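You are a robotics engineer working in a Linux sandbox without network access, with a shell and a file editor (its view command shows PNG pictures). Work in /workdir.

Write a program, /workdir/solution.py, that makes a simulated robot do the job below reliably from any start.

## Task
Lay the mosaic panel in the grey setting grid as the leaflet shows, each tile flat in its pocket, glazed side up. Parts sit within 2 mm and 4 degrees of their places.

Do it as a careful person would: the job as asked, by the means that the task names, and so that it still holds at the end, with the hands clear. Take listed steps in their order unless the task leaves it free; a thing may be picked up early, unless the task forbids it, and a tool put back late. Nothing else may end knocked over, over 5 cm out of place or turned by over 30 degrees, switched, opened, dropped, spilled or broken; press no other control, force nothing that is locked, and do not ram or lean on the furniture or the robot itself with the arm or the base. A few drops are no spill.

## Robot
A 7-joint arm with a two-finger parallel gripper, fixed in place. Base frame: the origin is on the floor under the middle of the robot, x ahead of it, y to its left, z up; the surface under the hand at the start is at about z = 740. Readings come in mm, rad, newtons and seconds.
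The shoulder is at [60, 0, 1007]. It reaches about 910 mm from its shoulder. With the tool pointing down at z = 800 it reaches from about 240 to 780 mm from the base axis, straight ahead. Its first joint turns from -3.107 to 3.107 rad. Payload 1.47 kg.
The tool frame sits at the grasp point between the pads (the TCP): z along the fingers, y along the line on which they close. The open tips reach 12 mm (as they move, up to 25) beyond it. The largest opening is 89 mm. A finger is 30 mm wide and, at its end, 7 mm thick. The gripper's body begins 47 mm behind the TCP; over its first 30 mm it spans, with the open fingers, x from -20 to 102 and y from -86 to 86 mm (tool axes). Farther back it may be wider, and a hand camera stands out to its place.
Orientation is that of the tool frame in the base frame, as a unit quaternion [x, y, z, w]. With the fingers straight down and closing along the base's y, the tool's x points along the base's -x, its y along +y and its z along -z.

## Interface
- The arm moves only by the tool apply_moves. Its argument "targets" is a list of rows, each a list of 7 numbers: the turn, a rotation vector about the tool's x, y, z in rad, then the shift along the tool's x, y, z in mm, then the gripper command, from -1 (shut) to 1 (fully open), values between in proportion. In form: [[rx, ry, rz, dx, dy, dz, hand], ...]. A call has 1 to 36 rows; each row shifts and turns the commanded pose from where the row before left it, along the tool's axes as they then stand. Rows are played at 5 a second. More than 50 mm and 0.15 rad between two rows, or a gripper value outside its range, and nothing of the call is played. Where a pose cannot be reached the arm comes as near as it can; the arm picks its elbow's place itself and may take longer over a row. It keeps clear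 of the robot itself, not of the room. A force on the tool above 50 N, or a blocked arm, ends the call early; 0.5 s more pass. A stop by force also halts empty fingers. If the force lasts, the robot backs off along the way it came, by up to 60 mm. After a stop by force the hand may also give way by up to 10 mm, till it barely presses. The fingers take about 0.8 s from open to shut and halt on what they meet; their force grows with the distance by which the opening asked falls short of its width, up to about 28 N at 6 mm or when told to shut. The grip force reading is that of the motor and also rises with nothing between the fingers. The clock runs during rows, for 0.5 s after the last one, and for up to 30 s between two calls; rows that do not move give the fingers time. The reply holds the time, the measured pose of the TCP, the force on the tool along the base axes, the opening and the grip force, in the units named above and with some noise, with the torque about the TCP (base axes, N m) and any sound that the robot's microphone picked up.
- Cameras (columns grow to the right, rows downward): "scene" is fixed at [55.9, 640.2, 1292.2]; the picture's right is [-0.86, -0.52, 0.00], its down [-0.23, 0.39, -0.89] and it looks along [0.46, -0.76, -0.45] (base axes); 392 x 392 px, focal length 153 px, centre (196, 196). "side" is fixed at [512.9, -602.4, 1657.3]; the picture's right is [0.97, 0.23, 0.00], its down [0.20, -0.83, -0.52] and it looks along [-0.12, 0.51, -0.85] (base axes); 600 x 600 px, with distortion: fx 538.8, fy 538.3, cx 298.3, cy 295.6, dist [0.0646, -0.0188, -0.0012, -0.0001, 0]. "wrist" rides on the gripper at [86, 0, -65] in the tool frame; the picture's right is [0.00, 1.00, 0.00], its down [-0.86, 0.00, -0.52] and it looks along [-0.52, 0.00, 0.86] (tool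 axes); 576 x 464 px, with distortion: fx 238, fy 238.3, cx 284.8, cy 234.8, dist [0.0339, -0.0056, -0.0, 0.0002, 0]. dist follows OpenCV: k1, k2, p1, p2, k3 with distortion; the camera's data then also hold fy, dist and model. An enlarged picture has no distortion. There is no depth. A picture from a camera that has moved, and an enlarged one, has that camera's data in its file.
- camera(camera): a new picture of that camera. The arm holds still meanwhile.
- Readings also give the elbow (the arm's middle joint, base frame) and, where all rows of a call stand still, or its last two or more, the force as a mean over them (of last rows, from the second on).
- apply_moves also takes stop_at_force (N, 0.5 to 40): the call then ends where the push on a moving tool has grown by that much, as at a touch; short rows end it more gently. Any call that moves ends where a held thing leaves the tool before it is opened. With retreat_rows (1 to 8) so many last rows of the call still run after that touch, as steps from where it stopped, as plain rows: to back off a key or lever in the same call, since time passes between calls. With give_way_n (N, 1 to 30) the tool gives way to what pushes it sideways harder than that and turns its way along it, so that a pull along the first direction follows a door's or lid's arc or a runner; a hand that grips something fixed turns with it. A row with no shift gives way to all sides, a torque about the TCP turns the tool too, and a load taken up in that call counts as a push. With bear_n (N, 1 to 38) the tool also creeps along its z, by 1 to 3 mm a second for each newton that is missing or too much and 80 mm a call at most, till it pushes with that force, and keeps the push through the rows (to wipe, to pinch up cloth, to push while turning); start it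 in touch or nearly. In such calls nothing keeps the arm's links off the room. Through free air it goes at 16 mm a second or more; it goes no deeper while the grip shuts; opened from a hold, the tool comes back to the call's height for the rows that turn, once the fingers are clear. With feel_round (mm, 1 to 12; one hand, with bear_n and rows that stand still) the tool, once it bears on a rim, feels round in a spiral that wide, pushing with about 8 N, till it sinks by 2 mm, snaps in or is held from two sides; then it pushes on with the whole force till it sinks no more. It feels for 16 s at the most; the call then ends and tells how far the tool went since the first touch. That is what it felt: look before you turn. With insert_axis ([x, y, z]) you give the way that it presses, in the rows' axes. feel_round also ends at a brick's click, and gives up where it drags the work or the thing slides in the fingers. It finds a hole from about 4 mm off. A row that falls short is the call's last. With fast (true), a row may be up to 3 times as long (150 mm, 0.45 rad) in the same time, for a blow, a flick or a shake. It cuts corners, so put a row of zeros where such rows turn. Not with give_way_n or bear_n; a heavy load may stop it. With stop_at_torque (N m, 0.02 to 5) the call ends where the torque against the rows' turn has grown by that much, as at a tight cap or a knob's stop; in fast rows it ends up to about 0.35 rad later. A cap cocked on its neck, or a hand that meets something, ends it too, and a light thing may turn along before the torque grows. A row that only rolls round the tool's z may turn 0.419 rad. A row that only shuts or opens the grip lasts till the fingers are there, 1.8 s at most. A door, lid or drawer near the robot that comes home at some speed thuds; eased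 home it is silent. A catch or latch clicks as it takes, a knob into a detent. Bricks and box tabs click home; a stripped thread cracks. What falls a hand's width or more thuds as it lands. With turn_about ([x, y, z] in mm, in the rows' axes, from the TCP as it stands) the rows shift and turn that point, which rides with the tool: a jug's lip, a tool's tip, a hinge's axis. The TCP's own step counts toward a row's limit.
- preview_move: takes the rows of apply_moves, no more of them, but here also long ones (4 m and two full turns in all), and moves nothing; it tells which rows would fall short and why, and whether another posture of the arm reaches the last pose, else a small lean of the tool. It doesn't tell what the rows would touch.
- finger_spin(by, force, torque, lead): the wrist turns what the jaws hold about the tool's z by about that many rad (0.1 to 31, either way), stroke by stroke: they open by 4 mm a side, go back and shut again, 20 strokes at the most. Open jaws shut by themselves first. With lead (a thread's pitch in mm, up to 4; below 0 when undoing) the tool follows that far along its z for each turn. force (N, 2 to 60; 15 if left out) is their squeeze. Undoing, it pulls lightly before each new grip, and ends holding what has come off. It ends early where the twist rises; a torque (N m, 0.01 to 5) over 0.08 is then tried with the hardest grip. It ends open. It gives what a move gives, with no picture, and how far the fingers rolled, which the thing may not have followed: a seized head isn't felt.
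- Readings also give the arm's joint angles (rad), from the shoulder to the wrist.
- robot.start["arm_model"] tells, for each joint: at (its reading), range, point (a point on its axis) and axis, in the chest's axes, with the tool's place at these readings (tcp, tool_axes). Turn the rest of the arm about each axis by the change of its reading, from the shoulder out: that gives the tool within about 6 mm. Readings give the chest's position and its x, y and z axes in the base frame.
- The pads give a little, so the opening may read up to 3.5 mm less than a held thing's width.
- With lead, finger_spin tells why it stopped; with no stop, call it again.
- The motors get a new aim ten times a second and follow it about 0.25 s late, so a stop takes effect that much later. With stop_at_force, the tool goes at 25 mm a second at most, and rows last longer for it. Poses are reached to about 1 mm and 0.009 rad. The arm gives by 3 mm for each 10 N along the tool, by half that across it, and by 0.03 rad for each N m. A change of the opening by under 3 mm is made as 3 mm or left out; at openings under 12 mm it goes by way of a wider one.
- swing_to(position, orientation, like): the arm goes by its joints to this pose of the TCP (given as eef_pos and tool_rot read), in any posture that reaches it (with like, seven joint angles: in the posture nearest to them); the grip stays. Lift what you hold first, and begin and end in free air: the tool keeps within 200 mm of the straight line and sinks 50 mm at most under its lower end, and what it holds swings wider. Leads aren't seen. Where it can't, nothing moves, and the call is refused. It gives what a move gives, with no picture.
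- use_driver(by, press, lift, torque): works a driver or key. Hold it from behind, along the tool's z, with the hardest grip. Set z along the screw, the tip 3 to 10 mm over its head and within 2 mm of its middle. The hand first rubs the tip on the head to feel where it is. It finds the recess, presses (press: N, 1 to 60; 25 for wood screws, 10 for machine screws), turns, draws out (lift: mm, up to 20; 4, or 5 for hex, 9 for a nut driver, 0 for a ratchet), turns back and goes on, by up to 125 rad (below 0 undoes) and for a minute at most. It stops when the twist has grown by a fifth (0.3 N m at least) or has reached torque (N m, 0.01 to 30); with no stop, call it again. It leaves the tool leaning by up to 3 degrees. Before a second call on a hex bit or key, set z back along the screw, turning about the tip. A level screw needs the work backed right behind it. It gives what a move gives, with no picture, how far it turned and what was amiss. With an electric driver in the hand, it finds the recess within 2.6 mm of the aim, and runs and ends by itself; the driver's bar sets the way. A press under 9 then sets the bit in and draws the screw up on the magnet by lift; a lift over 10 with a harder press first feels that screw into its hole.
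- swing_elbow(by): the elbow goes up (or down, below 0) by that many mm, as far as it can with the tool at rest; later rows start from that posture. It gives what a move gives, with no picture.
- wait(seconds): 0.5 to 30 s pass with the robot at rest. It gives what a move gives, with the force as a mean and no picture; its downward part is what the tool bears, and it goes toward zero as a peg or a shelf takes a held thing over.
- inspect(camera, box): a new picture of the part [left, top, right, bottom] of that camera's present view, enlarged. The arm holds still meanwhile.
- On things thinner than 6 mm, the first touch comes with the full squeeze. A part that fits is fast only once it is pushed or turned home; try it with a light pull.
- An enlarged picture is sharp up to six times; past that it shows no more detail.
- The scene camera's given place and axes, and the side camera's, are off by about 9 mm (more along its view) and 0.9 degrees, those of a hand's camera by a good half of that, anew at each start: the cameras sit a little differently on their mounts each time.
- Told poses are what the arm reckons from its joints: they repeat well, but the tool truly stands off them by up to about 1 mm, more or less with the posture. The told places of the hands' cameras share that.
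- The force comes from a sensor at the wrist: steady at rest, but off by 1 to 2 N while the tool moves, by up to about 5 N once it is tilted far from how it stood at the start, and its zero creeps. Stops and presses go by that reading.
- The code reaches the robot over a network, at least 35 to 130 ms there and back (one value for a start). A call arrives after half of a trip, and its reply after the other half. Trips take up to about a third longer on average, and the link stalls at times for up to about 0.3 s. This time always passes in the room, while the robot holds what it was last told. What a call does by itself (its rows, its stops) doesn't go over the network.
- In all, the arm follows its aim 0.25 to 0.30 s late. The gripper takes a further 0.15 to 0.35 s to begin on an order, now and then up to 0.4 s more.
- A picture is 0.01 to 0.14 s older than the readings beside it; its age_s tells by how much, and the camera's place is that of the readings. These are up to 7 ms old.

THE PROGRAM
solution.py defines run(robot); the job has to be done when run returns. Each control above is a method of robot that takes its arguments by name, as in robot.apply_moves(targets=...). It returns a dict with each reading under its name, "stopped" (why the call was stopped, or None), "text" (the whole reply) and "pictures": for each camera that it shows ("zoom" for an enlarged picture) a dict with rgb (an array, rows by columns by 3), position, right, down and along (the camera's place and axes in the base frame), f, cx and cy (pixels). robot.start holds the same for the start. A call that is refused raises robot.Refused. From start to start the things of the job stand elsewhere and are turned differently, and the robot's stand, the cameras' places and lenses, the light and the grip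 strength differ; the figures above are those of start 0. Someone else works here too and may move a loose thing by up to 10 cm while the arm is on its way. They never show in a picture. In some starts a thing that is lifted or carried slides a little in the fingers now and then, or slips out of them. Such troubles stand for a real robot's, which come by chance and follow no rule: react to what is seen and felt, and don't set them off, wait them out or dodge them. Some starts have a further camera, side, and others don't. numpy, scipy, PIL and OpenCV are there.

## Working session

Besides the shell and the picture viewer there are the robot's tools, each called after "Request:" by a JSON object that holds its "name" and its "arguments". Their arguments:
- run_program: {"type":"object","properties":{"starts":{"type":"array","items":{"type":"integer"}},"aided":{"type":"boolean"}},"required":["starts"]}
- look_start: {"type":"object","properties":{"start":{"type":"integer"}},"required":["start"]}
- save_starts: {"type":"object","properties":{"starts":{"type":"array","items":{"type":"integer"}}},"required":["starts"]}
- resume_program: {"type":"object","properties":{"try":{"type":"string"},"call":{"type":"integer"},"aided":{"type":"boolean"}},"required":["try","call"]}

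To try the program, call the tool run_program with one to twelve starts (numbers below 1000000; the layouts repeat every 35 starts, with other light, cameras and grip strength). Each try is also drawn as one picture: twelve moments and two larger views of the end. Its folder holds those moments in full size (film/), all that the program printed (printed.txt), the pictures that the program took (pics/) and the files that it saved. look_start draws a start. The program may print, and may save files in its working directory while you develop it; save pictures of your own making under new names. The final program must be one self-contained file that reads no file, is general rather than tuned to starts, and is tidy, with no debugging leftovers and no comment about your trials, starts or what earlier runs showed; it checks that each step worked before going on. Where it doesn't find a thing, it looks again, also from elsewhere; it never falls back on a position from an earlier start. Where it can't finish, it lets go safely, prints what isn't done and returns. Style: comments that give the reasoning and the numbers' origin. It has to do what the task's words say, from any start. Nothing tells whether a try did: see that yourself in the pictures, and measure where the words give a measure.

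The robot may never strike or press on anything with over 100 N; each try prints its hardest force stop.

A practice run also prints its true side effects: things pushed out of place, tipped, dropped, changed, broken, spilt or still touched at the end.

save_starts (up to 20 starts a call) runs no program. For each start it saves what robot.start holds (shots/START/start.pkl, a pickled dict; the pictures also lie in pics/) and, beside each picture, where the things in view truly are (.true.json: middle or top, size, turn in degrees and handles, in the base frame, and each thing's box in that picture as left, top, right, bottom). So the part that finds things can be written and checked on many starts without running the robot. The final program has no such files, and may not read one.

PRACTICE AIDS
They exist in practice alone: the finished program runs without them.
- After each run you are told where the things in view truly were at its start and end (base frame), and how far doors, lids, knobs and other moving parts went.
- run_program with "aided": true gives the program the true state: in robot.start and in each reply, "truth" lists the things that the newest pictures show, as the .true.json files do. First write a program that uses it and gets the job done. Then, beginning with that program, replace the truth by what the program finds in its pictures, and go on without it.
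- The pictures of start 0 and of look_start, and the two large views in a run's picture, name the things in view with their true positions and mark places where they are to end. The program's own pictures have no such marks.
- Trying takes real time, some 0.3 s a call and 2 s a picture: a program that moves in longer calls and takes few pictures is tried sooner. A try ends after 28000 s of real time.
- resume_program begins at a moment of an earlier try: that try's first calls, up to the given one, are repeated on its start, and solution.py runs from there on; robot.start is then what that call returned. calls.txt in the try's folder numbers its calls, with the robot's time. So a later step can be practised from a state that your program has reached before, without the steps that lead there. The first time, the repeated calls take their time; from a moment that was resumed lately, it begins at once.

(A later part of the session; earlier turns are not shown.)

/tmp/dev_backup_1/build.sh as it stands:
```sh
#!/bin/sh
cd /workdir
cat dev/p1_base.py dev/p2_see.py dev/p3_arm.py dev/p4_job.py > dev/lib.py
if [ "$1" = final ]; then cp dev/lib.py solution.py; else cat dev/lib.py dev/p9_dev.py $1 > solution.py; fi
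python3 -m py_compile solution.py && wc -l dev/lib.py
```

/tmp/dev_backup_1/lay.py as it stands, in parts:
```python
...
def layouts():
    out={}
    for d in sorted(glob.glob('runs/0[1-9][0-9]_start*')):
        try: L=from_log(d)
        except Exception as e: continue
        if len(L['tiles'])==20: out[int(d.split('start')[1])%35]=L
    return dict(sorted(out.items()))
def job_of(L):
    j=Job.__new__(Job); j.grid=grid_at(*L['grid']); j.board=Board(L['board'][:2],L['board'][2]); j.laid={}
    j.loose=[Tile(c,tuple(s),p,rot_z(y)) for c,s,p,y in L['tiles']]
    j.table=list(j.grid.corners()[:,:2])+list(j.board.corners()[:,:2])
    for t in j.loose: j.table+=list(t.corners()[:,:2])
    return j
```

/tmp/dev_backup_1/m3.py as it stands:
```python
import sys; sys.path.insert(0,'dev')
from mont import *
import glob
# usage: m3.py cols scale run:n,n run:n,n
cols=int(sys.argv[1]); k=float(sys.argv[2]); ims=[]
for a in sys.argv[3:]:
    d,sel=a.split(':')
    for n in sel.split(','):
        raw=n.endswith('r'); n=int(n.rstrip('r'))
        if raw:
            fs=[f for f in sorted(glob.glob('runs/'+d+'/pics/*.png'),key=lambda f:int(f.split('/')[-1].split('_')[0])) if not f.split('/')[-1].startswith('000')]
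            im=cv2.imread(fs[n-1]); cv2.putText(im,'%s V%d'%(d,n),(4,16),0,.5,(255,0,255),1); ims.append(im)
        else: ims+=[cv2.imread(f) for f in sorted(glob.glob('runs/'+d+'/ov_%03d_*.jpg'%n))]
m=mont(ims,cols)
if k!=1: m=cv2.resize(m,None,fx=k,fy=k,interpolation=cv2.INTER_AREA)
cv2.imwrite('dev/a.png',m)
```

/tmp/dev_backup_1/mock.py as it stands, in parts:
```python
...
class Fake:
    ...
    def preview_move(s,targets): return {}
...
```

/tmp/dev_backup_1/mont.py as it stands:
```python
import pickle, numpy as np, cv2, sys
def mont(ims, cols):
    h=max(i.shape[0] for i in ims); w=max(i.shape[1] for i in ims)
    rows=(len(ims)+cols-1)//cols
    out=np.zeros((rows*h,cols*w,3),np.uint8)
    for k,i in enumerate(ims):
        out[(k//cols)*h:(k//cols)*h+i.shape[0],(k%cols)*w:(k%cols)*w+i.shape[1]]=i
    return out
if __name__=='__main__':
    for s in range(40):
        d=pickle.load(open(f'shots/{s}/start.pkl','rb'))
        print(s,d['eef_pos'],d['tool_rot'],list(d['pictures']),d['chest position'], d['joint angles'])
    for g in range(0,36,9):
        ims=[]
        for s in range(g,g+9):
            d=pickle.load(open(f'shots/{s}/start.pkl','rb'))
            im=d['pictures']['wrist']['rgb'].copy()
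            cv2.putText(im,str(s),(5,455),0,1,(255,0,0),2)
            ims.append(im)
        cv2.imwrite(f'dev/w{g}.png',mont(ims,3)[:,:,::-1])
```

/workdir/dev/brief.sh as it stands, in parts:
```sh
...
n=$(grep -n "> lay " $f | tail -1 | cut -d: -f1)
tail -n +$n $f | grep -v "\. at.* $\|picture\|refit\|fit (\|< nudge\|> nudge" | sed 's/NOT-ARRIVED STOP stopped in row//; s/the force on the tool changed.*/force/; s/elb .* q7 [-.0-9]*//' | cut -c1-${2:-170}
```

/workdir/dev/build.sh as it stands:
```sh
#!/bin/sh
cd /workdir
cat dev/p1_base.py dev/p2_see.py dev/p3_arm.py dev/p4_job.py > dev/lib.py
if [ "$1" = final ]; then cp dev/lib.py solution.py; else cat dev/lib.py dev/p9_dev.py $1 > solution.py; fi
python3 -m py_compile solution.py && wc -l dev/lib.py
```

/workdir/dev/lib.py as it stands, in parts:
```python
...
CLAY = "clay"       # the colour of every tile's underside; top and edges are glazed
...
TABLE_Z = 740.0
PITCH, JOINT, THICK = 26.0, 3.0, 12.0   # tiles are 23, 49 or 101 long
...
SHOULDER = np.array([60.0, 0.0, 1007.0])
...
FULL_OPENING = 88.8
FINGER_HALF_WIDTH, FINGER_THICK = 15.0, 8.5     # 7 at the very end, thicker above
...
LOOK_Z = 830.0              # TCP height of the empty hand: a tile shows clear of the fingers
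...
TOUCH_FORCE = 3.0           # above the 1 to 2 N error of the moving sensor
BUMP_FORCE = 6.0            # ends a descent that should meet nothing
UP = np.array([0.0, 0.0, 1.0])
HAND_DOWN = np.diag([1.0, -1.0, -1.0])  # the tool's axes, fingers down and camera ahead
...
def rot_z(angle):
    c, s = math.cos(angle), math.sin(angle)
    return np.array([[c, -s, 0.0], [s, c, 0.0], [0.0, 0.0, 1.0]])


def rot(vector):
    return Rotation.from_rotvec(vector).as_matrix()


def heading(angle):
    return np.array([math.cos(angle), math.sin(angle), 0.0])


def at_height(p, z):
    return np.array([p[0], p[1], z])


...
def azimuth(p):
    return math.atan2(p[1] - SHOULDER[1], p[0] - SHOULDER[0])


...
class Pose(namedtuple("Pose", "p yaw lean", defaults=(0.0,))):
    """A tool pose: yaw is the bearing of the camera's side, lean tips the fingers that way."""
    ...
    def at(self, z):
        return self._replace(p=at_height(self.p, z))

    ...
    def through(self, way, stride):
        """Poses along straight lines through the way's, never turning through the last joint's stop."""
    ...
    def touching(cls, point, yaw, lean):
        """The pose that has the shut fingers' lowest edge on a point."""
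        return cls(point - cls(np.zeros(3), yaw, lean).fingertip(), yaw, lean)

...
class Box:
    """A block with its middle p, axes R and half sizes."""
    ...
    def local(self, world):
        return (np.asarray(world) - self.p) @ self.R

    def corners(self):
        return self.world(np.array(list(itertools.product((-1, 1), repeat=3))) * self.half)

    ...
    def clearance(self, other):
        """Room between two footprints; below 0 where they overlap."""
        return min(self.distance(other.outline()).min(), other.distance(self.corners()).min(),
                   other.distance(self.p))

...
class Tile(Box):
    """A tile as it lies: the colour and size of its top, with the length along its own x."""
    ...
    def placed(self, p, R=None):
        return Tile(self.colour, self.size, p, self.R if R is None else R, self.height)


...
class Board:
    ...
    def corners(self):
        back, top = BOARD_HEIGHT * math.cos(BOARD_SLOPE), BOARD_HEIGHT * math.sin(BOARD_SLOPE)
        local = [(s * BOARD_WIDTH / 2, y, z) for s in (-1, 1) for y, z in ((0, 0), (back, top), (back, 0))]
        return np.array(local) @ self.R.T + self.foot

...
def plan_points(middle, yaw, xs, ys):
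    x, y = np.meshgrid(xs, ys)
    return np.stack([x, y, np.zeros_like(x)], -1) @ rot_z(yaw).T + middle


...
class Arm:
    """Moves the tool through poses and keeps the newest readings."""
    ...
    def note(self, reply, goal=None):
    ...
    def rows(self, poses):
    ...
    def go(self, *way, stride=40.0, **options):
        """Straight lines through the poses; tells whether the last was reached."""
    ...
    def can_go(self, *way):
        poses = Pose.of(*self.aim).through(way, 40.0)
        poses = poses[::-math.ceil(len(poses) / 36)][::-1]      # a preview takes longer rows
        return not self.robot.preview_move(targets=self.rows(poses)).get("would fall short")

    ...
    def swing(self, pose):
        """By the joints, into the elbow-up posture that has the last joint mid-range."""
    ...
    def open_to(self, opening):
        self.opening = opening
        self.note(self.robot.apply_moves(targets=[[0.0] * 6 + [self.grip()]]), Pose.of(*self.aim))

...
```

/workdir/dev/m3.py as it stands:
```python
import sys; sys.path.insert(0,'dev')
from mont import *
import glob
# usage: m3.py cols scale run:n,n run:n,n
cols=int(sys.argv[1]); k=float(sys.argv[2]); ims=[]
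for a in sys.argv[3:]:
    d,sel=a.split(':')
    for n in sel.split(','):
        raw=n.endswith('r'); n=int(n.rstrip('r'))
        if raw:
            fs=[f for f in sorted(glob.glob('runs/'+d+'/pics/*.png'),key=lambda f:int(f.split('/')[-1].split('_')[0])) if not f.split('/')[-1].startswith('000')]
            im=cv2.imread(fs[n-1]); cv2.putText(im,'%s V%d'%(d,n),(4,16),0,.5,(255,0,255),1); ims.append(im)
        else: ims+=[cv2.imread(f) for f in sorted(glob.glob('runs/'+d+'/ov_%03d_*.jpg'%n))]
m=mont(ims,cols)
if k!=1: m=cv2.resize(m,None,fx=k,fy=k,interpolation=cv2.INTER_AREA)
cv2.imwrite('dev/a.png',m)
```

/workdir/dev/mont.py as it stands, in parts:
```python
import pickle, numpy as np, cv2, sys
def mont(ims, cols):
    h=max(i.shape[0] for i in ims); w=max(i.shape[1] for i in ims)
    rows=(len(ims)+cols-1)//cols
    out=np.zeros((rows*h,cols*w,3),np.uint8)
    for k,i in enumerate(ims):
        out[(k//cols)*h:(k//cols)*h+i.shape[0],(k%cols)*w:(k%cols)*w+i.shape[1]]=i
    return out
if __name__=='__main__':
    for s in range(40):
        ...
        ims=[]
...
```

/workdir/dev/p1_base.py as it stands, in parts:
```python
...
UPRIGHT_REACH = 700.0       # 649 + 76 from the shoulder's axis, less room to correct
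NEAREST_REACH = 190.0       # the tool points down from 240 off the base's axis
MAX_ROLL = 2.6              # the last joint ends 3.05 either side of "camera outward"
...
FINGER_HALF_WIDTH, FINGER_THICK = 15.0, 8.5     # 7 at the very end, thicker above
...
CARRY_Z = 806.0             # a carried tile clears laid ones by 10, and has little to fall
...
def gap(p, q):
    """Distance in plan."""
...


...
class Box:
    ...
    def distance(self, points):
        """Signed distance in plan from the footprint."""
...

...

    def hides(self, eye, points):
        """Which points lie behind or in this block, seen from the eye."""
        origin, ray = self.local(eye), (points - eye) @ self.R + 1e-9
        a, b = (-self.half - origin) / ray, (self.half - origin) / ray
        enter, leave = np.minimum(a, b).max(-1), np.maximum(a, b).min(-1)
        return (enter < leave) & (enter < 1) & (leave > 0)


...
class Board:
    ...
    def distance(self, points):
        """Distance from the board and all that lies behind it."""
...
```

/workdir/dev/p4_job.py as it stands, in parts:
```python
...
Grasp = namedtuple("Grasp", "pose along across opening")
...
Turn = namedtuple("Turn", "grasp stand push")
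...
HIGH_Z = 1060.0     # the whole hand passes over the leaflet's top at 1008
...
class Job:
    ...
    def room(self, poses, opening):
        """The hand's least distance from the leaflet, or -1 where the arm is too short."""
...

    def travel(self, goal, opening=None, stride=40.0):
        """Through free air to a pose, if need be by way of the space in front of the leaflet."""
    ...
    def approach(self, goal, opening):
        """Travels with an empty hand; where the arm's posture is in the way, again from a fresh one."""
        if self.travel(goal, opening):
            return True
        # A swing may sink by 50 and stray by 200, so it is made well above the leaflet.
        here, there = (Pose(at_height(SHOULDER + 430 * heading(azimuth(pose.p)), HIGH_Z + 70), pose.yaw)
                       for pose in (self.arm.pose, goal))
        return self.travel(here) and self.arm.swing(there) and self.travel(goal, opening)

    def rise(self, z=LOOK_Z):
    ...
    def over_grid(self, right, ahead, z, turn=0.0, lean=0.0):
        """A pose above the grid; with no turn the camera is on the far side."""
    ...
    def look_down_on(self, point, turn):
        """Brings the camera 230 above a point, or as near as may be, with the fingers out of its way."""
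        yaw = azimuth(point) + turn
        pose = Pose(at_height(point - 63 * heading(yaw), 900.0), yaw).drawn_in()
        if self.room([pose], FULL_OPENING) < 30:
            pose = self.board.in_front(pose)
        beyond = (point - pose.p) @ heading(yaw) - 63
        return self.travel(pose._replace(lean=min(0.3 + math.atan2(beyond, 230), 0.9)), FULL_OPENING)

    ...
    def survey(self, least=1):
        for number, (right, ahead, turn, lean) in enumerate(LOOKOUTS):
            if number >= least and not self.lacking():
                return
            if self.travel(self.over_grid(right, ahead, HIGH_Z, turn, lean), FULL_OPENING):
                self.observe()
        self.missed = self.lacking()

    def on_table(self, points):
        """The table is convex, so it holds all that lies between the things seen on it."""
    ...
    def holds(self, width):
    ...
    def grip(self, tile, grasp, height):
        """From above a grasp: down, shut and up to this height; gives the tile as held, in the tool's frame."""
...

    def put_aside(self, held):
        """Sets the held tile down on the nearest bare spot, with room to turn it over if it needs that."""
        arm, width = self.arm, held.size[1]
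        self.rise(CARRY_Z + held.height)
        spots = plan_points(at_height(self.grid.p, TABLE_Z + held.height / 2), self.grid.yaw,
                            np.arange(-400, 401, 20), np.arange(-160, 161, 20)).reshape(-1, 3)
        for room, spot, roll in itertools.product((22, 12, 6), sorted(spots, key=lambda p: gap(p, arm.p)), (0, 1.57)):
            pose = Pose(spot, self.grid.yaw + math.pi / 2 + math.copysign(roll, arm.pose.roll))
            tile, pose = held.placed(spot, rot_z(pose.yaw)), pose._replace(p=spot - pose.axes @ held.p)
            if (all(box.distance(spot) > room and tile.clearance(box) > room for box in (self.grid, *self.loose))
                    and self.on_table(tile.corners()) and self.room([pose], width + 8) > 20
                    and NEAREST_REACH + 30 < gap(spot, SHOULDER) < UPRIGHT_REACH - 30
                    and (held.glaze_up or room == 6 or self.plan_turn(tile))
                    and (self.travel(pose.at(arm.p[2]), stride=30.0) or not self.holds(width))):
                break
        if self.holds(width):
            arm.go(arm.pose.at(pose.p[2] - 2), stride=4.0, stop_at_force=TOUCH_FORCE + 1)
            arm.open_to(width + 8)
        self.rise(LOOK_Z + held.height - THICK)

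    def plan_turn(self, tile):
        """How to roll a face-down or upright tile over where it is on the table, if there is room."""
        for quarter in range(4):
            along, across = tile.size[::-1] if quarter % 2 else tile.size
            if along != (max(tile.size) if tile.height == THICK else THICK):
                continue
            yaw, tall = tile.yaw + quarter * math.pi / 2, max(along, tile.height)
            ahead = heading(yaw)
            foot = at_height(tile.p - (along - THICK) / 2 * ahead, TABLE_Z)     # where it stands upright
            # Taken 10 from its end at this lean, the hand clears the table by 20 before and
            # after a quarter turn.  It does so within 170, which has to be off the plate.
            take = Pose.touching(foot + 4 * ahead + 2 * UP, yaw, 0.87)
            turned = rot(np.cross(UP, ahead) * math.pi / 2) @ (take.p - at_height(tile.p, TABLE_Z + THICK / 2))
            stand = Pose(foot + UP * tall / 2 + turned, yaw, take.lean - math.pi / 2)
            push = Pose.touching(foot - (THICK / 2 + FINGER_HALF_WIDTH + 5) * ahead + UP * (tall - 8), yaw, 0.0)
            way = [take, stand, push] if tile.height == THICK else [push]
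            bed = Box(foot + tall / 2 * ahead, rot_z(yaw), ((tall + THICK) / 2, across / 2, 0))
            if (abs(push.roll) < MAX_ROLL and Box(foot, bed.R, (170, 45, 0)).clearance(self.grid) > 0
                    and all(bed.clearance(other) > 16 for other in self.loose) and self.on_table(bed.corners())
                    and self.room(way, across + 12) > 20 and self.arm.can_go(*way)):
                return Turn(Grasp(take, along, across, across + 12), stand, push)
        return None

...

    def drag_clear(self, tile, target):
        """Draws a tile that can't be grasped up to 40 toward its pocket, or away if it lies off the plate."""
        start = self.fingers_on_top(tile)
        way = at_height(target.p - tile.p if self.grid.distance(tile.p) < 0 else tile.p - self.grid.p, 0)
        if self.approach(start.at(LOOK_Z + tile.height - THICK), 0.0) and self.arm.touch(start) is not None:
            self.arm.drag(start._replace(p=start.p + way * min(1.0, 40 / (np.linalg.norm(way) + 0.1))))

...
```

```bash
cd /workdir; awk '$1>=506 && $1<=563' runs/017_start57/log.txt | grep -v "picture\|CANNOT" | sed 's/NOT-ARRIVED STOP stopped in row//; s/the force on the tool changed.*/force/' | cut -c1-150 | head -44; python3 dev/m3.py 3 1 017_start57:44r,45r,47r
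```

```text
 506.4 #374 . at P(302.2 488.3 899.7 y2.726 l0.299) err [0.65 0.80 -0.30] w 88.90 F [0.00 0.00 -0.10] elb 1264 q7 -1.88  
 506.4 #375 tiles V44 8 (T(white 49x49 167.4 556.8 746.0 y2.342 t0.000), T(grey 49x23 211.9 427.0 746.0 y2.340 t0.000), T(blue 49x23 171.6 482.1 746.0
 506.4 #376 UPSET T(white 49x23 243.4 512.8 746.1 y0.781 t0.000) flip (G(P(226.7 496.3 769.2 y0.781 l0.870) 49/23 open 35), P(246.7 516.1 788.0 y0.781
 506.4 #376 > turn_over T(white 49x23 243.4 512.8 746.1 y0.781 t0.000) (G(P(226.7 496.3 769.2 y0.781 l0.870) 49/23 open 35), P(246.7 516.1 788.0 y0.78
 511.9 #378  . at P(227.4 495.7 830.6 y0.782 l0.868) err [0.72 -0.57 0.60] w 35.30 F [0.20 0.10 0.00] elb 1225 q7 -0.58  
 513.1 #379  . at P(226.2 496.7 788.2 y0.780 l0.868) err [-0.48 0.43 0.00] w 35.30 F [0.30 -0.40 0.00] elb 1193 q7 -0.49  
 514.5 #380  . at P(226.6 495.9 769.1 y0.780 l0.868) err [-0.08 -0.37 -0.10] w 35.30 F [0.30 -0.20 0.10] elb 1178 q7 -0.46  
 516.1 #381  . at P(226.7 495.8 769.2 y0.780 l0.868) err [0.06 -0.29 0.05] w 23.00 F [0.30 -0.40 0.20] elb 1178 q7 -0.46  
 517.7 #382  . at P(226.2 495.5 832.8 y0.782 l0.868) err [-0.50 -0.30 -0.18] w 23.00 F [0.20 0.00 -0.40] elb 1228 q7 -0.58  
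 520.2 #383  . at P(238.9 509.5 813.3 y0.783 l-0.155) err [-7.79 -6.61 10.32] w 23.00 F [0.50 0.00 -0.40] elb 1032 q7 -2.48 NOT-ARRIVED 
 521.4 #384  . at P(239.8 509.5 814.0 y0.782 l-0.152) err [0.90 0.00 0.70] w 34.90 F [0.30 0.00 0.00] elb 1030 q7 -2.49  
 522.2 #385  . at P(239.2 508.6 835.9 y0.782 l-0.148) err [-0.60 -0.90 0.50] w 34.90 F [0.10 -0.30 -0.40] elb 1044 q7 -2.46  
 523.9 #387  . at P(212.5 481.6 835.6 y0.781 l-0.001) err [0.75 0.13 0.20] w 0.00 F [0.30 0.10 0.20] elb 1157 q7 -2.21  
 525.9 #388  . at P(212.3 482.1 805.5 y0.781 l-0.001) err [0.55 0.63 0.10] w 0.00 F [0.20 -0.20 0.00] elb 1146 q7 -2.19  
 528.3 #389  . at P(228.8 498.4 814.2 y0.781 l-0.001) err [0.00 0.03 -0.20] w 0.00 F [0.20 0.00 0.00] elb 1127 q7 -2.25  
 528.3 #389 < turn_over = None
 528.3 #389 > recover the white 49 x 23 tile at column 5, row 1 [243.90 512.90 830.10]
 529.1 #390  . at P(228.7 498.1 830.1 y0.781 l-0.007) err [-0.10 -0.30 0.10] w 0.00 F [0.20 0.00 -0.10] elb 1131 q7 -2.25  
 529.1 #395  TRAVEL-FAILED P(301.6 487.5 900.0 y2.727 l0.300)
 529.1 #400  TRAVEL-FAILED P(271.2 402.8 900.0 y2.727 l0.300)
 529.1 #400  STRAY () None
 530.7 #401  . at P(228.7 498.2 830.2 y0.781 l-0.007) err [0.00 0.10 0.10] w 0.00 F [0.10 0.10 -0.10] elb 1131 q7 -2.25  
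 533.2 #403  . at P(183.1 529.6 900.0 y-0.273 l0.295) err [-0.14 -0.31 0.00] w 88.90 F [0.10 0.00 -0.40] elb 1116 q7 -1.15  
 533.2 #404  tiles V45 6 (T(white 49x49 167.7 558.2 746.1 y2.340 t0.000), T(grey 49x23 212.3 428.4 746.0 y2.336 t0.000))
 535.0 #406  . at P(153.0 444.1 899.5 y-0.272 l0.302) err [0.13 -1.10 -0.50] w 88.90 F [0.30 -0.10 0.00] elb 1220 q7 -0.95  
 535.0 #407  tiles V46 4 (T(blue 49x49 179.0 355.3 746.0 y1.668 t0.000), T(grey 49x23 212.1 428.6 746.0 y2.335 t0.000))
 535.0 #407  STRAY (V45, V46) T(white 49x12 228.3 482.5 752.7 y0.826 t0.002 H23)
 541.4 #409  . at P(228.2 482.4 841.4 y0.827 l-0.003) err [-0.07 -0.06 0.40] w 24.10 F [0.20 0.10 -0.10] elb 1151 q7 -2.29  
 542.6 #410  . at P(227.8 482.3 798.6 y0.825 l-0.001) err [-0.47 -0.16 -0.46] w 24.10 F [-0.10 -0.10 0.10] elb 1138 q7 -2.25  
 544.0 #411  . at P(228.5 482.8 780.1 y0.823 l-0.001) err [0.23 0.34 0.04] w 24.10 F [0.20 -0.10 -0.20] elb 1132 q7 -2.26  
 545.5 #412  . at P(228.5 482.7 780.2 y0.823 l-0.001) err [0.11 0.07 0.12] w 11.90 F [0.30 -0.30 -0.10] elb 1132 q7 -2.25  
 546.9 #413  . at P(229.0 482.4 829.5 y0.823 l-0.001) err [0.50 -0.30 0.50] w 11.90 F [0.20 0.20 -0.30] elb 1149 q7 -2.28  
 546.9 #413  > put_aside T(white 49x12 -0.3 -0.0 27.5 y0.000 t0.000 H23)
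 547.7 #414   . at P(228.9 482.5 829.2 y0.823 l-0.001) err [-0.10 0.10 -0.30] w 11.90 F [0.20 0.10 -0.30] elb 1149 q7 -2.28  
 549.0 #416   . at P(228.9 482.5 829.5 y0.823 l0.002) err [-0.05 0.05 0.15] w 11.90 F [0.20 0.00 -0.20] elb 1166 q7 -2.50  
 552.3 #418   . at P(229.4 471.0 829.6 y-0.780 l-0.005) err [-0.28 0.36 0.40] w 11.90 F [0.20 -0.10 0.00] elb 1176 q7 -0.86  
 555.9 #419   . at P(230.3 470.6 780.2 y-0.778 l-0.005) err [0.90 -0.40 3.16] w 11.90 F [0.20 0.10 0.70] elb 1158 q7 -0.83  14: force
 557.1 #420   . at P(230.3 470.5 780.2 y-0.778 l-0.005) err [0.00 -0.10 0.00] w 20.20 F [0.20 0.00 0.20] elb 1158 q7 -0.83  
 558.1 #421   . at P(230.0 470.4 841.0 y-0.778 l-0.005) err [-0.30 -0.10 0.00] w 20.20 F [0.10 -0.20 -0.20] elb 1178 q7 -0.85  
 558.1 #421  < put_aside = None
 558.9 #422  . at P(230.1 470.8 840.8 y-0.780 l-0.003) err [0.10 0.40 -0.20] w 20.20 F [0.10 0.00 0.20] elb 1178 q7 -0.85  
 562.8 #424  . at P(207.4 411.4 900.7 y1.221 l0.302) err [-1.19 0.25 0.70] w 88.90 F [0.10 -0.20 0.10] elb 1273 q7 -2.58  
 562.8 #425  tiles V47 5 (T(blue 49x49 179.0 355.3 745.9 y1.678 t0.000), T(white 49x49 167.3 558.2 746.1 y2.341 t0.000), T(grey 49x23 212.1 428.6 746.
```

View /workdir/dev/a.png

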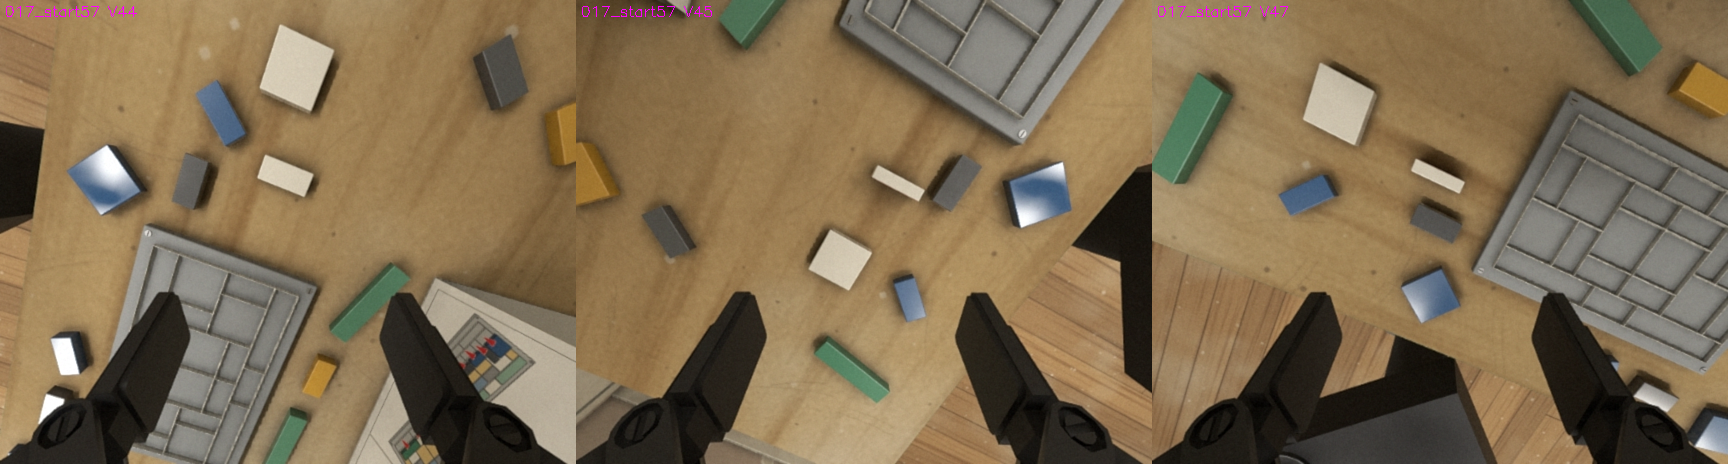

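```bash
cd /workdir; cat > dev/x_probe.py <<'EOF'

def run(robot):
    arm = Arm(robot)
    r = robot.wait(seconds=0.5); arm.note(r); print(r["joint angles"], r["elbow"], arm.pose)
    here = Pose(at_height(SHOULDER + 430 * heading(azimuth(arm.p)), 1130), arm.pose.yaw)
    print(robot.preview_move(targets=arm.rows(arm.pose.through([here], 40)))["text"][:600])
    arm.go(arm.pose.at(1130)); r = robot.wait(seconds=0.5); print(r["joint angles"], r["elbow"], arm.pose)
    print(arm.swing(here)); r = robot.wait(seconds=0.5); print(r["joint angles"], r["elbow"], arm.pose)
EOF
dev/build.sh dev/x_probe.py; sed -n '196,199p' runs/017_start49/calls.txt
```

```text
1570 dev/lib.py
196 224.8 s apply_moves
197 224.9 s camera
198 225.3 s preview_move
199 225.5 s preview_move
```

Request:
{"name": "resume_program", "arguments": {"try": "017_start49", "call": 197}}

```text
start 49: the program ran to its end; ended at 237 s after 6 calls; force stops 0; side effects: none; picture: runs/018_start49/film.png
truly, at the start (base frame, mm): green border strip middle [392.0, -486.0, 746.0], turned 74.0 degrees; white half tile middle [754.0, -397.0, 746.0], turned -111.0 degrees; green border strip middle [466.0, 91.0, 746.0], turned -147.0 degrees; yellow half tile middle [344.0, -192.0, 746.0], turned 172.0 degrees; white square tile middle [679.0, 365.0, 746.0], turned -28.0 degrees; grey half tile middle [530.0, -573.0, 746.0], turned 110.0 degrees; blue half tile middle [321.0, 18.0, 746.0], turned 42.0 degrees; grey half tile middle [479.0, -379.0, 746.0], turned -169.0 degrees; blue square tile middle [480.0, -285.0, 746.0], turned 9.0 degrees; yellow square tile middle [522.0, -452.0, 746.0], turned 168.0 degrees; yellow square tile middle [408.0, 282.0, 746.0], turned 15.0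 degrees; blue square tile middle [613.0, 114.0, 746.0], turned -145.0 degrees; grey half tile middle [333.0, 80.0, 746.0], turned -22.0 degrees; blue half tile middle [625.0, -45.0, 746.0], turned 100.0 degrees; grey half tile middle [414.0, 169.0, 746.0], turned -15.0 degrees; white square tile middle [317.0, -452.0, 746.0], turned -139.0 degrees
truly, at the end (base frame, mm): green border strip middle [392.0, -486.0, 746.0], turned 74.0 degrees; white half tile middle [754.0, -397.0, 746.0], turned -111.0 degrees; green border strip middle [466.0, 91.0, 746.0], turned -147.0 degrees; yellow half tile middle [344.0, -192.0, 746.0], turned 172.0 degrees; white square tile middle [679.0, 365.0, 746.0], turned -28.0 degrees; grey half tile middle [530.0, -573.0, 746.0], turned 110.0 degrees; blue half tile middle [321.0, 18.0, 746.0], turned 42.0 degrees; grey half tile middle [479.0, -379.0, 746.0], turned -169.0 degrees; blue square tile middle [480.0, -285.0, 746.0], turned 9.0 degrees; yellow square tile middle [522.0, -452.0, 746.0], turned 168.0 degrees; yellow square tile middle [408.0, 282.0, 746.0], turned 15.0 degrees; blue square tile middle [613.0, 114.0, 746.0], turned -145.0 degrees; grey half tile middle [378.0, 100.0, 746.0], turned -180.0 degrees; blue half tile middle [625.0, -45.0, 746.0], turned 100.0 degrees; grey half tile middle [414.0, 169.0, 746.0], turned -15.0 degrees; white square tile middle [317.0, -452.0, 746.0], turned -139.0 degrees
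[-2.367, -0.171, 2.026, 2.258, -2.646, -1.065, 0.679] [145.0, 17.2, 1292.1] Pose(p=array([340. ,  13.2, 899.6]), yaw=1.8130231407605362, lean=0.33403506531361377)
would fall short: row 7 (row 7: joint 5, 6 at its end (1 is at the shoulder); short by 17.0 mm and 0.017 rad; another posture of the arm reaches the last pose)
[-2.183, 0.136, 2.1, 1.707, -2.937, -1.611, 1.251] [88.9, -36.9, 1301.1] Pose(p=array([ 339.6,   13. , 1130.8]), yaw=1.814532678638742, lean=0.3372850900889028)
True
[0.168, -0.145, -0.11, 1.731, -0.014, 1.553, -1.752] [70.0, -4.1, 1304.0] Pose(p=array([ 489.5,   20.5, 1130.4]), yaw=1.813359402541475, lean=0.002466903480885303)
```

```bash
cd /workdir; grep -c "TRAVEL-FAILED" runs/016_*/log.txt runs/013_*/log.txt | grep -v ":0"; grep -h "TRAVEL-FAILED" runs/016_*/log.txt | cut -c1-100 | head -20; cat dev/lay.py | head -30; sed -n 1,40p dev/mock.py
```

```text
runs/016_start56/log.txt:1
runs/013_start51/log.txt:43
runs/013_start62/log.txt:18
runs/013_start74/log.txt:41
 369.6 #277   TRAVEL-FAILED P(417.6 310.7 806.0 y0.788 l0.000)
from lib import *
import json,glob,re,os
def from_log(d):
    s=open(d+'/log.txt').read()
    m=re.search(r'calibrate \(\[(.*)\], B\((\S+) (\S+) (\S+) y([-.\d]+)\)',s); g=list(map(float,m.groups()[1:]))
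    b=list(map(float,re.findall(r'Board\((\S+) (\S+) y([-.\d]+)\)',s)[-1]))
    sv=re.search(r'SURVEYED.*',s).group(0)
    tiles=[[c,(float(a),float(w)),[float(x),float(y),746.],float(yaw)] for c,a,w,x,y,yaw in re.findall(r'T\((\w+) (\d+)x(\d+) (\S+) (\S+) \S+ y(\S+) ',sv) if c!='None']
    return dict(grid=g,board=b,tiles=tiles)
def layouts():
    out={}
    for d in sorted(glob.glob('runs/0[1-9][0-9]_start*')):
        try: L=from_log(d)
        except Exception as e: continue
        if len(L['tiles'])==20: out[int(d.split('start')[1])%35]=L
    return dict(sorted(out.items()))
def job_of(L):
    j=Job.__new__(Job); j.grid=grid_at(*L['grid']); j.board=Board(L['board'][:2],L['board'][2]); j.laid={}
    j.loose=[Tile(c,tuple(s),p,rot_z(y)) for c,s,p,y in L['tiles']]
    j.table=list(j.grid.corners()[:,:2])+list(j.board.corners()[:,:2])
    for t in j.loose: j.table+=list(t.corners()[:,:2])
    return j
from lay import *
import lib, sys, time
class Fake:
    class Refused(Exception): pass
    def __init__(s): s.p=np.array([450,0,1060.]); s.R=HAND_DOWN.copy(); s.w=88.8; s.start=s.reply()
    def reply(s): return dict(eef_pos=s.p.copy(),tool_rot=Rotation.from_matrix(s.R).as_quat(),elbow=SHOULDER+[0,0,300],ft_force=[0,0,0],width=s.w,stopped=None)
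    def apply_moves(s,targets,**k):
        assert 1<=len(targets)<=36
        for r in targets:
            assert np.linalg.norm(r[3:6])<=50 and np.linalg.norm(r[:3])<=0.15,r
            s.p=s.p+s.R@r[3:6]; s.R=s.R@rot(r[:3]); s.w=(r[6]+1)/2*88.8
        return s.reply()
    def preview_move(s,targets): return {}
    def swing_to(s,position,orientation,like): s.p=np.array(position); s.R=Rotation.from_quat(orientation).as_matrix(); return s.reply()
def observe(j):
    v=object()
    for t in j.loose: t.seen_in=v
    return v
Job.observe=observe
def touch(a,pose): a.opening=0; a.go(pose); return 0.
Arm.touch=touch; Job.holds=lambda j,w:True; Arm.look=lambda a,b=None:None; Job.check_hold=lambda j,v,h:h; lib.refit_grid=lambda v,g,b:g
fails=[]
_t=Job.travel
def tr(j,goal,*a,**k):
    r=_t(j,goal,*a,**k)
    if not r: fails.append('%s(%.0f %.0f %.0f y%.2f l%.2f)'%(sys._getframe(1).f_code.co_name,*goal.p,goal.yaw,goal.lean))
    return r
Job.travel=tr
def run1(L,shake=None):
    j=job_of(L); j.arm=Arm(Fake()); j.missed=Counter(); fails.clear()
    if shake: shake(j)
    try: j.lay_steps(); r='ok'
    except Trouble as e: r='FAIL %s'%[(t.kind,t.p.round(),((t.p-j.board.foot)@j.board.R).round()) for t in j.loose if t.setbacks>1]
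    return r,list(fails)
if __name__=='__main__':
    for n,L in layouts().items():
        t=time.time(); r,f=run1(L); print(n,r,len(f),f[:3],'%.0fs'%(time.time()-t))
```

```bash
cd /workdir; python3 - <<'EOF'
p='dev/p4_job.py'; s=open(p).read()
def rep(a,b):
    global s
    assert s.count(a)==1,(s.count(a),a)
    s=s.replace(a,b)
def between(a,b,new):
    global s
    i=s.index(a); j=s.index(b,i); s=s[:i]+new+s[j:]
rep('''        return self.travel(here) and self.arm.swing(there) and self.travel(goal, opening)
''','''        return (self.room([goal], opening) > 0 and (self.travel(here) or self.rise(here.p[2]))
                and self.arm.swing(there) and self.travel(goal, opening))
''')
rep("return self.travel(pose._replace(lean=min(0.3 + math.atan2(beyond, 230), 0.9)), FULL_OPENING)","return self.approach(pose._replace(lean=min(0.3 + math.atan2(beyond, 230), 0.9)), FULL_OPENING)")
rep("if self.travel(self.over_grid(right, ahead, HIGH_Z, turn, lean), FULL_OPENING):","if self.approach(self.over_grid(right, ahead, HIGH_Z, turn, lean), FULL_OPENING):")
rep("(held.glaze_up or room == 6 or self.plan_turn(tile))","(held.glaze_up or room == 6 or self.plan_turn(tile, spare=4.0))")
between('    def plan_turn(self, tile):','    def drag_clear(','''    def plan_turn(self, tile, spare=0.0):
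        """How to roll a face-down or upright tile over where it is on the table, if there is room."""
        for quarter in range(4):
            along, across = tile.size[::-1] if quarter % 2 else tile.size
            if along != (max(tile.size) if tile.height == THICK else THICK):
                continue
            yaw, tall = tile.yaw + quarter * math.pi / 2, max(along, tile.height)
            ahead = heading(yaw)
            foot = at_height(tile.p - (along - THICK) / 2 * ahead, TABLE_Z)     # where it stands upright
            # Taken 10 from its end at this lean, the hand clears the table by 20 before and
            # after a quarter turn.  It does so within 170, which has to be off the plate.
            take = Pose.touching(foot + 4 * ahead + 2 * UP, yaw, 0.87)
            turned = rot(np.cross(UP, ahead) * math.pi / 2) @ (take.p - at_height(tile.p, TABLE_Z + THICK / 2))
            stand = Pose(foot + UP * tall / 2 + turned, yaw, take.lean - math.pi / 2)
            push = Pose.touching(foot - (THICK / 2 + FINGER_HALF_WIDTH + 5) * ahead + UP * (tall - 8), yaw, 0.0)
            way = [take, stand, push] if tile.height == THICK else [push]
            lane = Box(foot, rot_z(yaw), (170, 45, 0))
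            bed = Box(foot + tall / 2 * ahead, lane.R, ((tall + THICK) / 2, across / 2, 0))
            # The turn goes sideways to the arm: along it, the wrist would pass through its straight pose.
            if (abs(abs(push.roll) - 1.65) < 0.45 - spare / 80 and lane.clearance(self.grid) > spare
                    and all(bed.clearance(other) > 16 + spare for other in self.loose) and self.on_table(bed.corners())
                    and self.room(way, across + 12) > 20 + spare and self.arm.can_go(*way)):
                return Turn(Grasp(take, along, across, across + 12), stand, push)
        return None

    def turn_over(self, tile, turn):
        """Stands a face-down tile on its end, and tips an upright one over."""
        arm, (grasp, stand, push) = self.arm, turn
        above = push.at(push.p[2] + 30)
        if tile.height == THICK:
            # Lifted by 45 more than it will stand, its far end swings 15 clear of the table.
            if not (self.approach(grasp.pose.at(LOOK_Z), grasp.opening) and self.grip(tile, grasp, stand.p[2] + 45)):
                return
            upright = arm.go(stand.at(stand.p[2] + 15))
            rest = stand if upright else grasp.pose
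            arm.go(rest.at(arm.p[2]), rest.at(rest.p[2] - 2), stride=3.0, stop_at_force=TOUCH_FORCE + 1)
            arm.open_to(grasp.opening)
            if not (self.rise(above.p[2]) and upright):
                return
        if self.approach(above, 0.0) and arm.go(push, stride=5.0, stop_at_force=BUMP_FORCE):
            # It is past its balance after 11; rising with its back keeps it from sliding instead.
            arm.go(push._replace(p=push.p + 24 * heading(push.yaw) + 9 * UP), stride=3.0, stop_at_force=BUMP_FORCE)

''')
open(p,'w').write(s)
EOF
dev/build.sh; cat > dev/t14.py <<'EOF'
import sys; sys.path.insert(0,'dev')
from mock import *
for n,L in layouts().items():
    out=[]
    for size,h,col in (((49.,23.),12.,CLAY),((23.,49.),12.,CLAY),((49.,49.),12.,CLAY),((101.,23.),12.,CLAY),((49.,12.),23.,'blue'),((101.,12.),23.,'green')):
        j=job_of(L); j.arm=Arm(Fake()); j.arm.go(Pose(at_height(j.grid.p,830),azimuth(j.grid.p)+0.1)); t=time.time()
        held=Tile(col,size,(0,0,22),HAND_DOWN,h); j.put_aside(held)
        tile=held.placed(at_height(j.arm.p,740+h/2),rot_z(j.arm.pose.yaw))
        out.append('%s %s %.1fs'%('ok' if j.plan_turn(tile) else 'NO',j.grid.local(tile.p)[:2].round(),time.time()-t))
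    print(n,' | '.join(out))
EOF
timeout 550 python3 dev/t14.py
```

```text
1575 dev/lib.py
0 ok [ 120. -160.] 0.1s | ok [ 120. -160.] 0.2s | ok [160. 140.] 0.2s | ok [160. 140.] 0.1s | ok [220. 140.] 0.4s | NO [-160.    0.] 1.9s
1 NO [  0. 120.] 2.2s | NO [ 60. 120.] 2.2s | ok [  60. -140.] 2.0s | NO [ 20. 120.] 1.7s | ok [-180. -140.] 0.4s | NO [ 20. 120.] 1.8s
2 ok [ -40. -160.] 0.1s | ok [ -40. -160.] 0.1s | ok [160. 140.] 0.2s | ok [160. 140.] 0.1s | NO [   0. -120.] 2.5s | NO [   0. -120.] 2.1s
3 ok [ 40. 160.] 0.1s | ok [ 80. 140.] 0.1s | ok [ 80. 140.] 0.1s | ok [ 60. 160.] 0.1s | ok [ 80. 140.] 0.1s | ok [120. 160.] 1.1s
4 ok [ 20. 160.] 0.1s | ok [ 80. 140.] 0.1s | ok [ 80. 140.] 0.1s | ok [ 80. 160.] 0.1s | ok [ 80. 140.] 0.1s | ok [-320.   80.] 0.6s
5 ok [-80. 160.] 0.1s | NO [-60. 120.] 2.4s | ok [-60. 140.] 2.3s | NO [-80. 120.] 2.1s | NO [   0. -120.] 2.7s | NO [-80. 120.] 2.1s
6 ok [160. 140.] 0.3s | NO [  -0. -120.] 2.5s | ok [  60. -140.] 2.3s | NO [   0. -120.] 2.0s | NO [   0. -120.] 2.8s | NO [   0. -120.] 2.1s
7 ok [-60. 160.] 0.1s | ok [-80. 140.] 0.1s | ok [-60. 160.] 0.1s | ok [-240.  160.] 0.3s | ok [-40. 160.] 0.1s | ok [-80. 160.] 1.0s
8 ok [-80. 160.] 0.1s | ok [-320.  160.] 0.9s | ok [-80. 160.] 0.1s | ok [-340.  160.] 0.7s | ok [-340.  120.] 0.9s | ok [-340.  120.] 0.7s
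9 NO [ -20. -120.] 2.4s | NO [ -20. -120.] 2.4s | NO [ -20. -140.] 2.1s | NO [180.  -0.] 2.0s | NO [ -20. -120.] 2.5s | NO [ 100. -120.] 2.2s
10 ok [  -0. -160.] 0.1s | ok [  -0. -160.] 0.1s | ok [   0. -140.] 2.7s | ok [ -20. -160.] 0.0s | ok [-100. -160.] 0.2s | ok [-280.  140.] 0.6s
11 ok [-160.  160.] 0.3s | NO [  -0. -120.] 2.5s | ok [-200. -140.] 0.4s | ok [-180.  160.] 0.2s | NO [  -0. -120.] 2.7s | NO [  -0. -120.] 2.3s
12 ok [  0. 160.] 0.1s | ok [300. 160.] 0.7s | ok [300. 140.] 0.7s | ok [340. 140.] 0.7s | ok [280. 140.] 0.7s | ok [280. 140.] 0.5s
13 ok [300.  80.] 0.7s | ok [300.  80.] 0.6s | ok [300. 100.] 0.6s | ok [320. 120.] 0.6s | ok [320.  80.] 0.9s | ok [320. 100.] 0.7s
14 ok [ 20. 160.] 0.1s | ok [-300.   80.] 0.7s | ok [-300.   80.] 0.6s | ok [ 40. 160.] 0.1s | ok [ 20. 140.] 0.1s | ok [-320.   80.] 0.7s
15 ok [120. 160.] 0.2s | NO [  0. 120.] 2.6s | ok [160. 140.] 0.2s | ok [160. 140.] 0.1s | NO [  0. 120.] 2.7s | NO [-20. 120.] 2.1s
16 ok [  40. -160.] 0.1s | ok [ -60. -140.] 0.1s | ok [  -0. -140.] 2.0s | ok [  60. -160.] 0.1s | NO [  -0. -120.] 2.5s | NO [  -0. -120.] 2.0s
17 ok [ 40. 160.] 0.1s | ok [240. 140.] 0.4s | ok [240. 140.] 0.4s | ok [260. 160.] 0.4s | ok [220. 140.] 0.4s | ok [220. 140.] 0.3s
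18 ok [160. 140.] 0.3s | NO [-20. 120.] 2.4s | ok [-20. 140.] 2.1s | ok [160. 140.] 0.2s | NO [-20. 120.] 2.5s | NO [-40. 120.] 1.9s
19 NO [  -0. -120.] 2.5s | NO [  -0. -120.] 2.5s | NO [-20. 140.] 2.2s | NO [  0. 120.] 1.9s | NO [  -0. -120.] 2.4s | NO [  0. 120.] 2.0s
21 ok [160. 140.] 0.3s | NO [  40. -120.] 2.2s | ok [160. 140.] 0.3s | ok [160. 140.] 0.2s | ok [220. 140.] 0.6s | NO [ -0. 120.] 1.8s
22 NO [ -20. -120.] 2.7s | NO [ -20. -120.] 2.5s | ok [ -40. -140.] 2.4s | NO [ -60. -120.] 2.1s | NO [ -20. -120.] 2.7s | NO [ -40. -120.] 2.2s
23 ok [-160. -140.] 0.3s | ok [-300.  140.] 0.8s | ok [-320.  160.] 0.7s | NO [   0. -120.] 2.0s | ok [-300.  160.] 0.9s | ok [-340.  160.] 0.8s
24 NO [  20. -120.] 2.6s | NO [  20. -120.] 2.5s | NO [  20. -140.] 2.3s | NO [-60. 120.] 2.1s | NO [  20. -120.] 2.7s | NO [-60. 120.] 2.3s
25 NO [  0. 120.] 2.4s | NO [  80. -120.] 2.5s | NO [180.   0.] 2.4s | NO [  0. 120.] 1.9s | NO [  0. 120.] 2.5s | NO [  0. 120.] 2.1s
26 NO [ -0. 120.] 2.4s | NO [ -60. -120.] 2.3s | NO [-180.    0.] 2.1s | NO [-20. 120.] 1.8s | NO [ -0. 120.] 2.4s | NO [-20. 120.] 2.0s
27 NO [  -0. -120.] 2.3s | NO [  -0. -120.] 2.2s | NO [-180.   -0.] 2.2s | NO [ 40. 120.] 1.8s | ok [-280.  160.] 0.7s | ok [-320.   80.] 0.6s
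28 ok [ -0. 160.] 0.1s | ok [ 100. -160.] 0.1s | ok [ -0. 140.] 2.2s | ok [-20. 160.] 0.0s | ok [-20. 140.] 0.0s | NO [  0. 120.] 2.0s
29 ok [ -60. -160.] 0.1s | ok [ -60. -160.] 0.1s | ok [ -60. -160.] 0.1s | NO [-40. 120.] 1.9s | ok [ -40. -140.] 0.1s | NO [-20. 120.] 2.1s
30 ok [-160.  160.] 0.3s | NO [  0. 120.] 2.4s | ok [  0. 140.] 2.2s | NO [  0. 120.] 2.0s | ok [  40. -160.] 0.1s | NO [  0. 120.] 2.0s
31 ok [-140.  160.] 0.2s | ok [-180.  160.] 0.3s | ok [-140.  160.] 0.2s | ok [-160.  160.] 0.2s | ok [-180.  160.] 0.4s | ok [-180.  160.] 0.2s
```

```bash
cd /workdir; python3 - <<'EOF'
p='dev/p4_job.py'; s=open(p).read()
def rep(a,b):
    global s
    assert s.count(a)==1,(s.count(a),a)
    s=s.replace(a,b)
def between(a,b,new):
    global s
    i=s.index(a); j=s.index(b,i); s=s[:i]+new+s[j:]
between('    def put_aside(self, held):','    def turn_over(','''    def put_aside(self, held):
        """Sets the held tile down on the nearest bare spot, with room to turn it over if it needs that."""
        arm, width = self.arm, held.size[1]
        self.rise(CARRY_Z + held.height)
        spots = plan_points(at_height(self.grid.p, TABLE_Z + held.height / 2), self.grid.yaw,
                            np.arange(-450, 451, 15), np.arange(-240, 241, 15)).reshape(-1, 3)
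        spots = [spot for spot in sorted(spots, key=lambda p: gap(p, arm.p))
                 if NEAREST_REACH + 30 < gap(spot, SHOULDER) < UPRIGHT_REACH - 30 and self.on_table([spot])
                 and all(box.distance(spot) > 20 for box in (self.grid, *self.loose))]
        for room, spot, roll in itertools.product((22, 13, 6), spots, (0.0, 1.65, 0.35, -0.35, 1.3, 2.0)):
            pose = Pose(spot, azimuth(spot) + math.copysign(1, arm.pose.roll) * roll)
            tile, pose = held.placed(spot, rot_z(pose.yaw)), pose._replace(p=spot - pose.axes @ held.p)
            if (tile.clear_of((self.grid, *self.loose), room) and self.room([pose], width + 8) > 20
                    and (held.glaze_up or room == 6 or self.plan_turn(tile, spare=3.0))
                    and (self.travel(pose.at(arm.p[2]), stride=30.0) or not self.holds(width))):
                break
        if self.holds(width):
            low = TABLE_Z + held.height / 2 + held.p[2]
            arm.go(arm.pose.at(low - 2), stride=4.0, stop_at_force=TOUCH_FORCE + 1)
            arm.open_to(width + 8)
        self.rise(LOOK_Z + held.height - THICK)

    def plan_turn(self, tile, spare=0.0):
        """How to roll a face-down or upright tile over where it is on the table, if there is room."""
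        flat = tile.height == THICK
        for quarter in range(4):
            along, across = tile.size[::-1] if quarter % 2 else tile.size
            yaw, tall = tile.yaw + quarter * math.pi / 2, max(along, tile.height)
            ahead, axes = heading(yaw), rot_z(yaw)
            foot = at_height(tile.p - (along - THICK) / 2 * ahead, TABLE_Z)     # where it stands upright
            push = Pose.touching(foot - (THICK / 2 + FINGER_HALF_WIDTH + 5) * ahead + UP * (tall - 8), yaw, 0.0)
            bed = Box(foot + tall / 2 * ahead, axes, ((tall + THICK) / 2, across / 2, 0))
            if not (along == (max(tile.size) if flat else THICK) and abs(push.roll) < MAX_ROLL
                    and bed.clear_of((self.grid, *self.loose), 2 + spare) and self.on_table([bed.p + tall / 2 * ahead])):
                continue
            if not flat:
                if self.grid.distance(push.p) > 20 + spare and self.room([push], 0.0) > 20 + spare:
                    return Turn(None, None, push)
                continue
            # Taken 10 from its end at this lean, the hand clears the table by 20 before and after a
            # quarter turn, so its lane has to be off the plate.  The lane runs sideways to the arm:
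            # along it, the wrist would have to pass through its straight pose.
            take = Pose.touching(foot + 4 * ahead + 2 * UP, yaw, 0.87)
            turned = rot(np.cross(UP, ahead) * math.pi / 2) @ (take.p - at_height(tile.p, TABLE_Z + THICK / 2))
            stand = Pose(foot + UP * tall / 2 + turned, yaw, take.lean - math.pi / 2)
            jaws = Box(foot, axes, (FINGER_HALF_WIDTH, across / 2 + 4 + FINGER_THICK, 0))
            if (abs(abs(push.roll) - 1.65) < 0.5 - spare / 50 and jaws.clear_of(self.loose, 1 + spare)
                    and Box(foot + 15 * ahead, axes, (145, 35, 0)).clear_of([self.grid], spare)
                    and self.room([take, stand, push], across + 8) > 15 + spare and self.arm.can_go(take, stand, push)):
                return Turn(Grasp(take, along, across, across + 8), stand, push)
        return None

''')
open(p,'w').write(s)
p='dev/p1_base.py'; s=open(p).read()
rep('''    def hides(self, eye, points):''','''    def clear_of(self, others, room):
        reach = math.hypot(*self.half[:2]) + room
        return all(other.distance(self.p) > reach or self.clearance(other) > room for other in others)

    def hides(self, eye, points):''')
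open(p,'w').write(s)
EOF
dev/build.sh; sed -i 's/j.grid.local(tile.p)\[:2\].round()/j.grid.local(tile.p)[:2].round().astype(int)/' dev/t14.py; timeout 570 python3 dev/t14.py | grep "NO\|[0-9][0-9]\.[0-9]s\| [4-9]\.[0-9]s"
```

```text
1586 dev/lib.py
```

```bash
cd /workdir; timeout 300 python3 dev/t14.py | awk 'NR%4==2'
```

```text
1 ok [ 30 150] 0.2s | ok [  60 -150] 0.2s | ok [  60 -150] 0.2s | ok [ 30 150] 0.2s | ok [  60 -135] 0.2s | ok [ 15 150] 0.2s
5 ok [-75 150] 0.3s | ok [-195  120] 0.4s | ok [-195  135] 0.4s | ok [-90 150] 0.3s | ok [   0 -150] 0.2s | ok [-90 150] 0.2s
9 ok [ 120 -150] 0.3s | ok [ 120 -135] 0.2s | ok [ 120 -150] 0.2s | ok [-180 -180] 0.4s | ok [ -30 -150] 0.2s | ok [ -15 -165] 0.2s
13 ok [  0 135] 0.2s | ok [-210   90] 0.5s | ok [-195  120] 0.5s | ok [  0 135] 0.2s | ok [  0 135] 0.2s | ok [ 15 150] 0.3s
17 ok [ 30 150] 0.3s | ok [ 30 150] 0.3s | ok [ 30 150] 0.3s | ok [ 60 165] 0.3s | ok [ 15 150] 0.3s | ok [ 60 165] 0.3s
22 ok [ -75 -135] 0.2s | ok [ -45 -150] 0.2s | ok [ -45 -150] 0.2s | ok [ -60 -165] 0.2s | ok [ -45 -135] 0.2s | ok [ -60 -150] 0.2s
26 ok [-255   30] 0.4s | ok [-255   45] 0.4s | ok [-255   30] 0.4s | ok [-255   15] 0.3s | ok [-195    0] 0.2s | ok [-210   15] 0.2s
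30 ok [  0 135] 0.3s | ok [  15 -180] 0.3s | ok [  15 -180] 0.3s | ok [ 15 135] 0.2s | ok [  0 150] 0.3s | ok [  0 150] 0.3s
```

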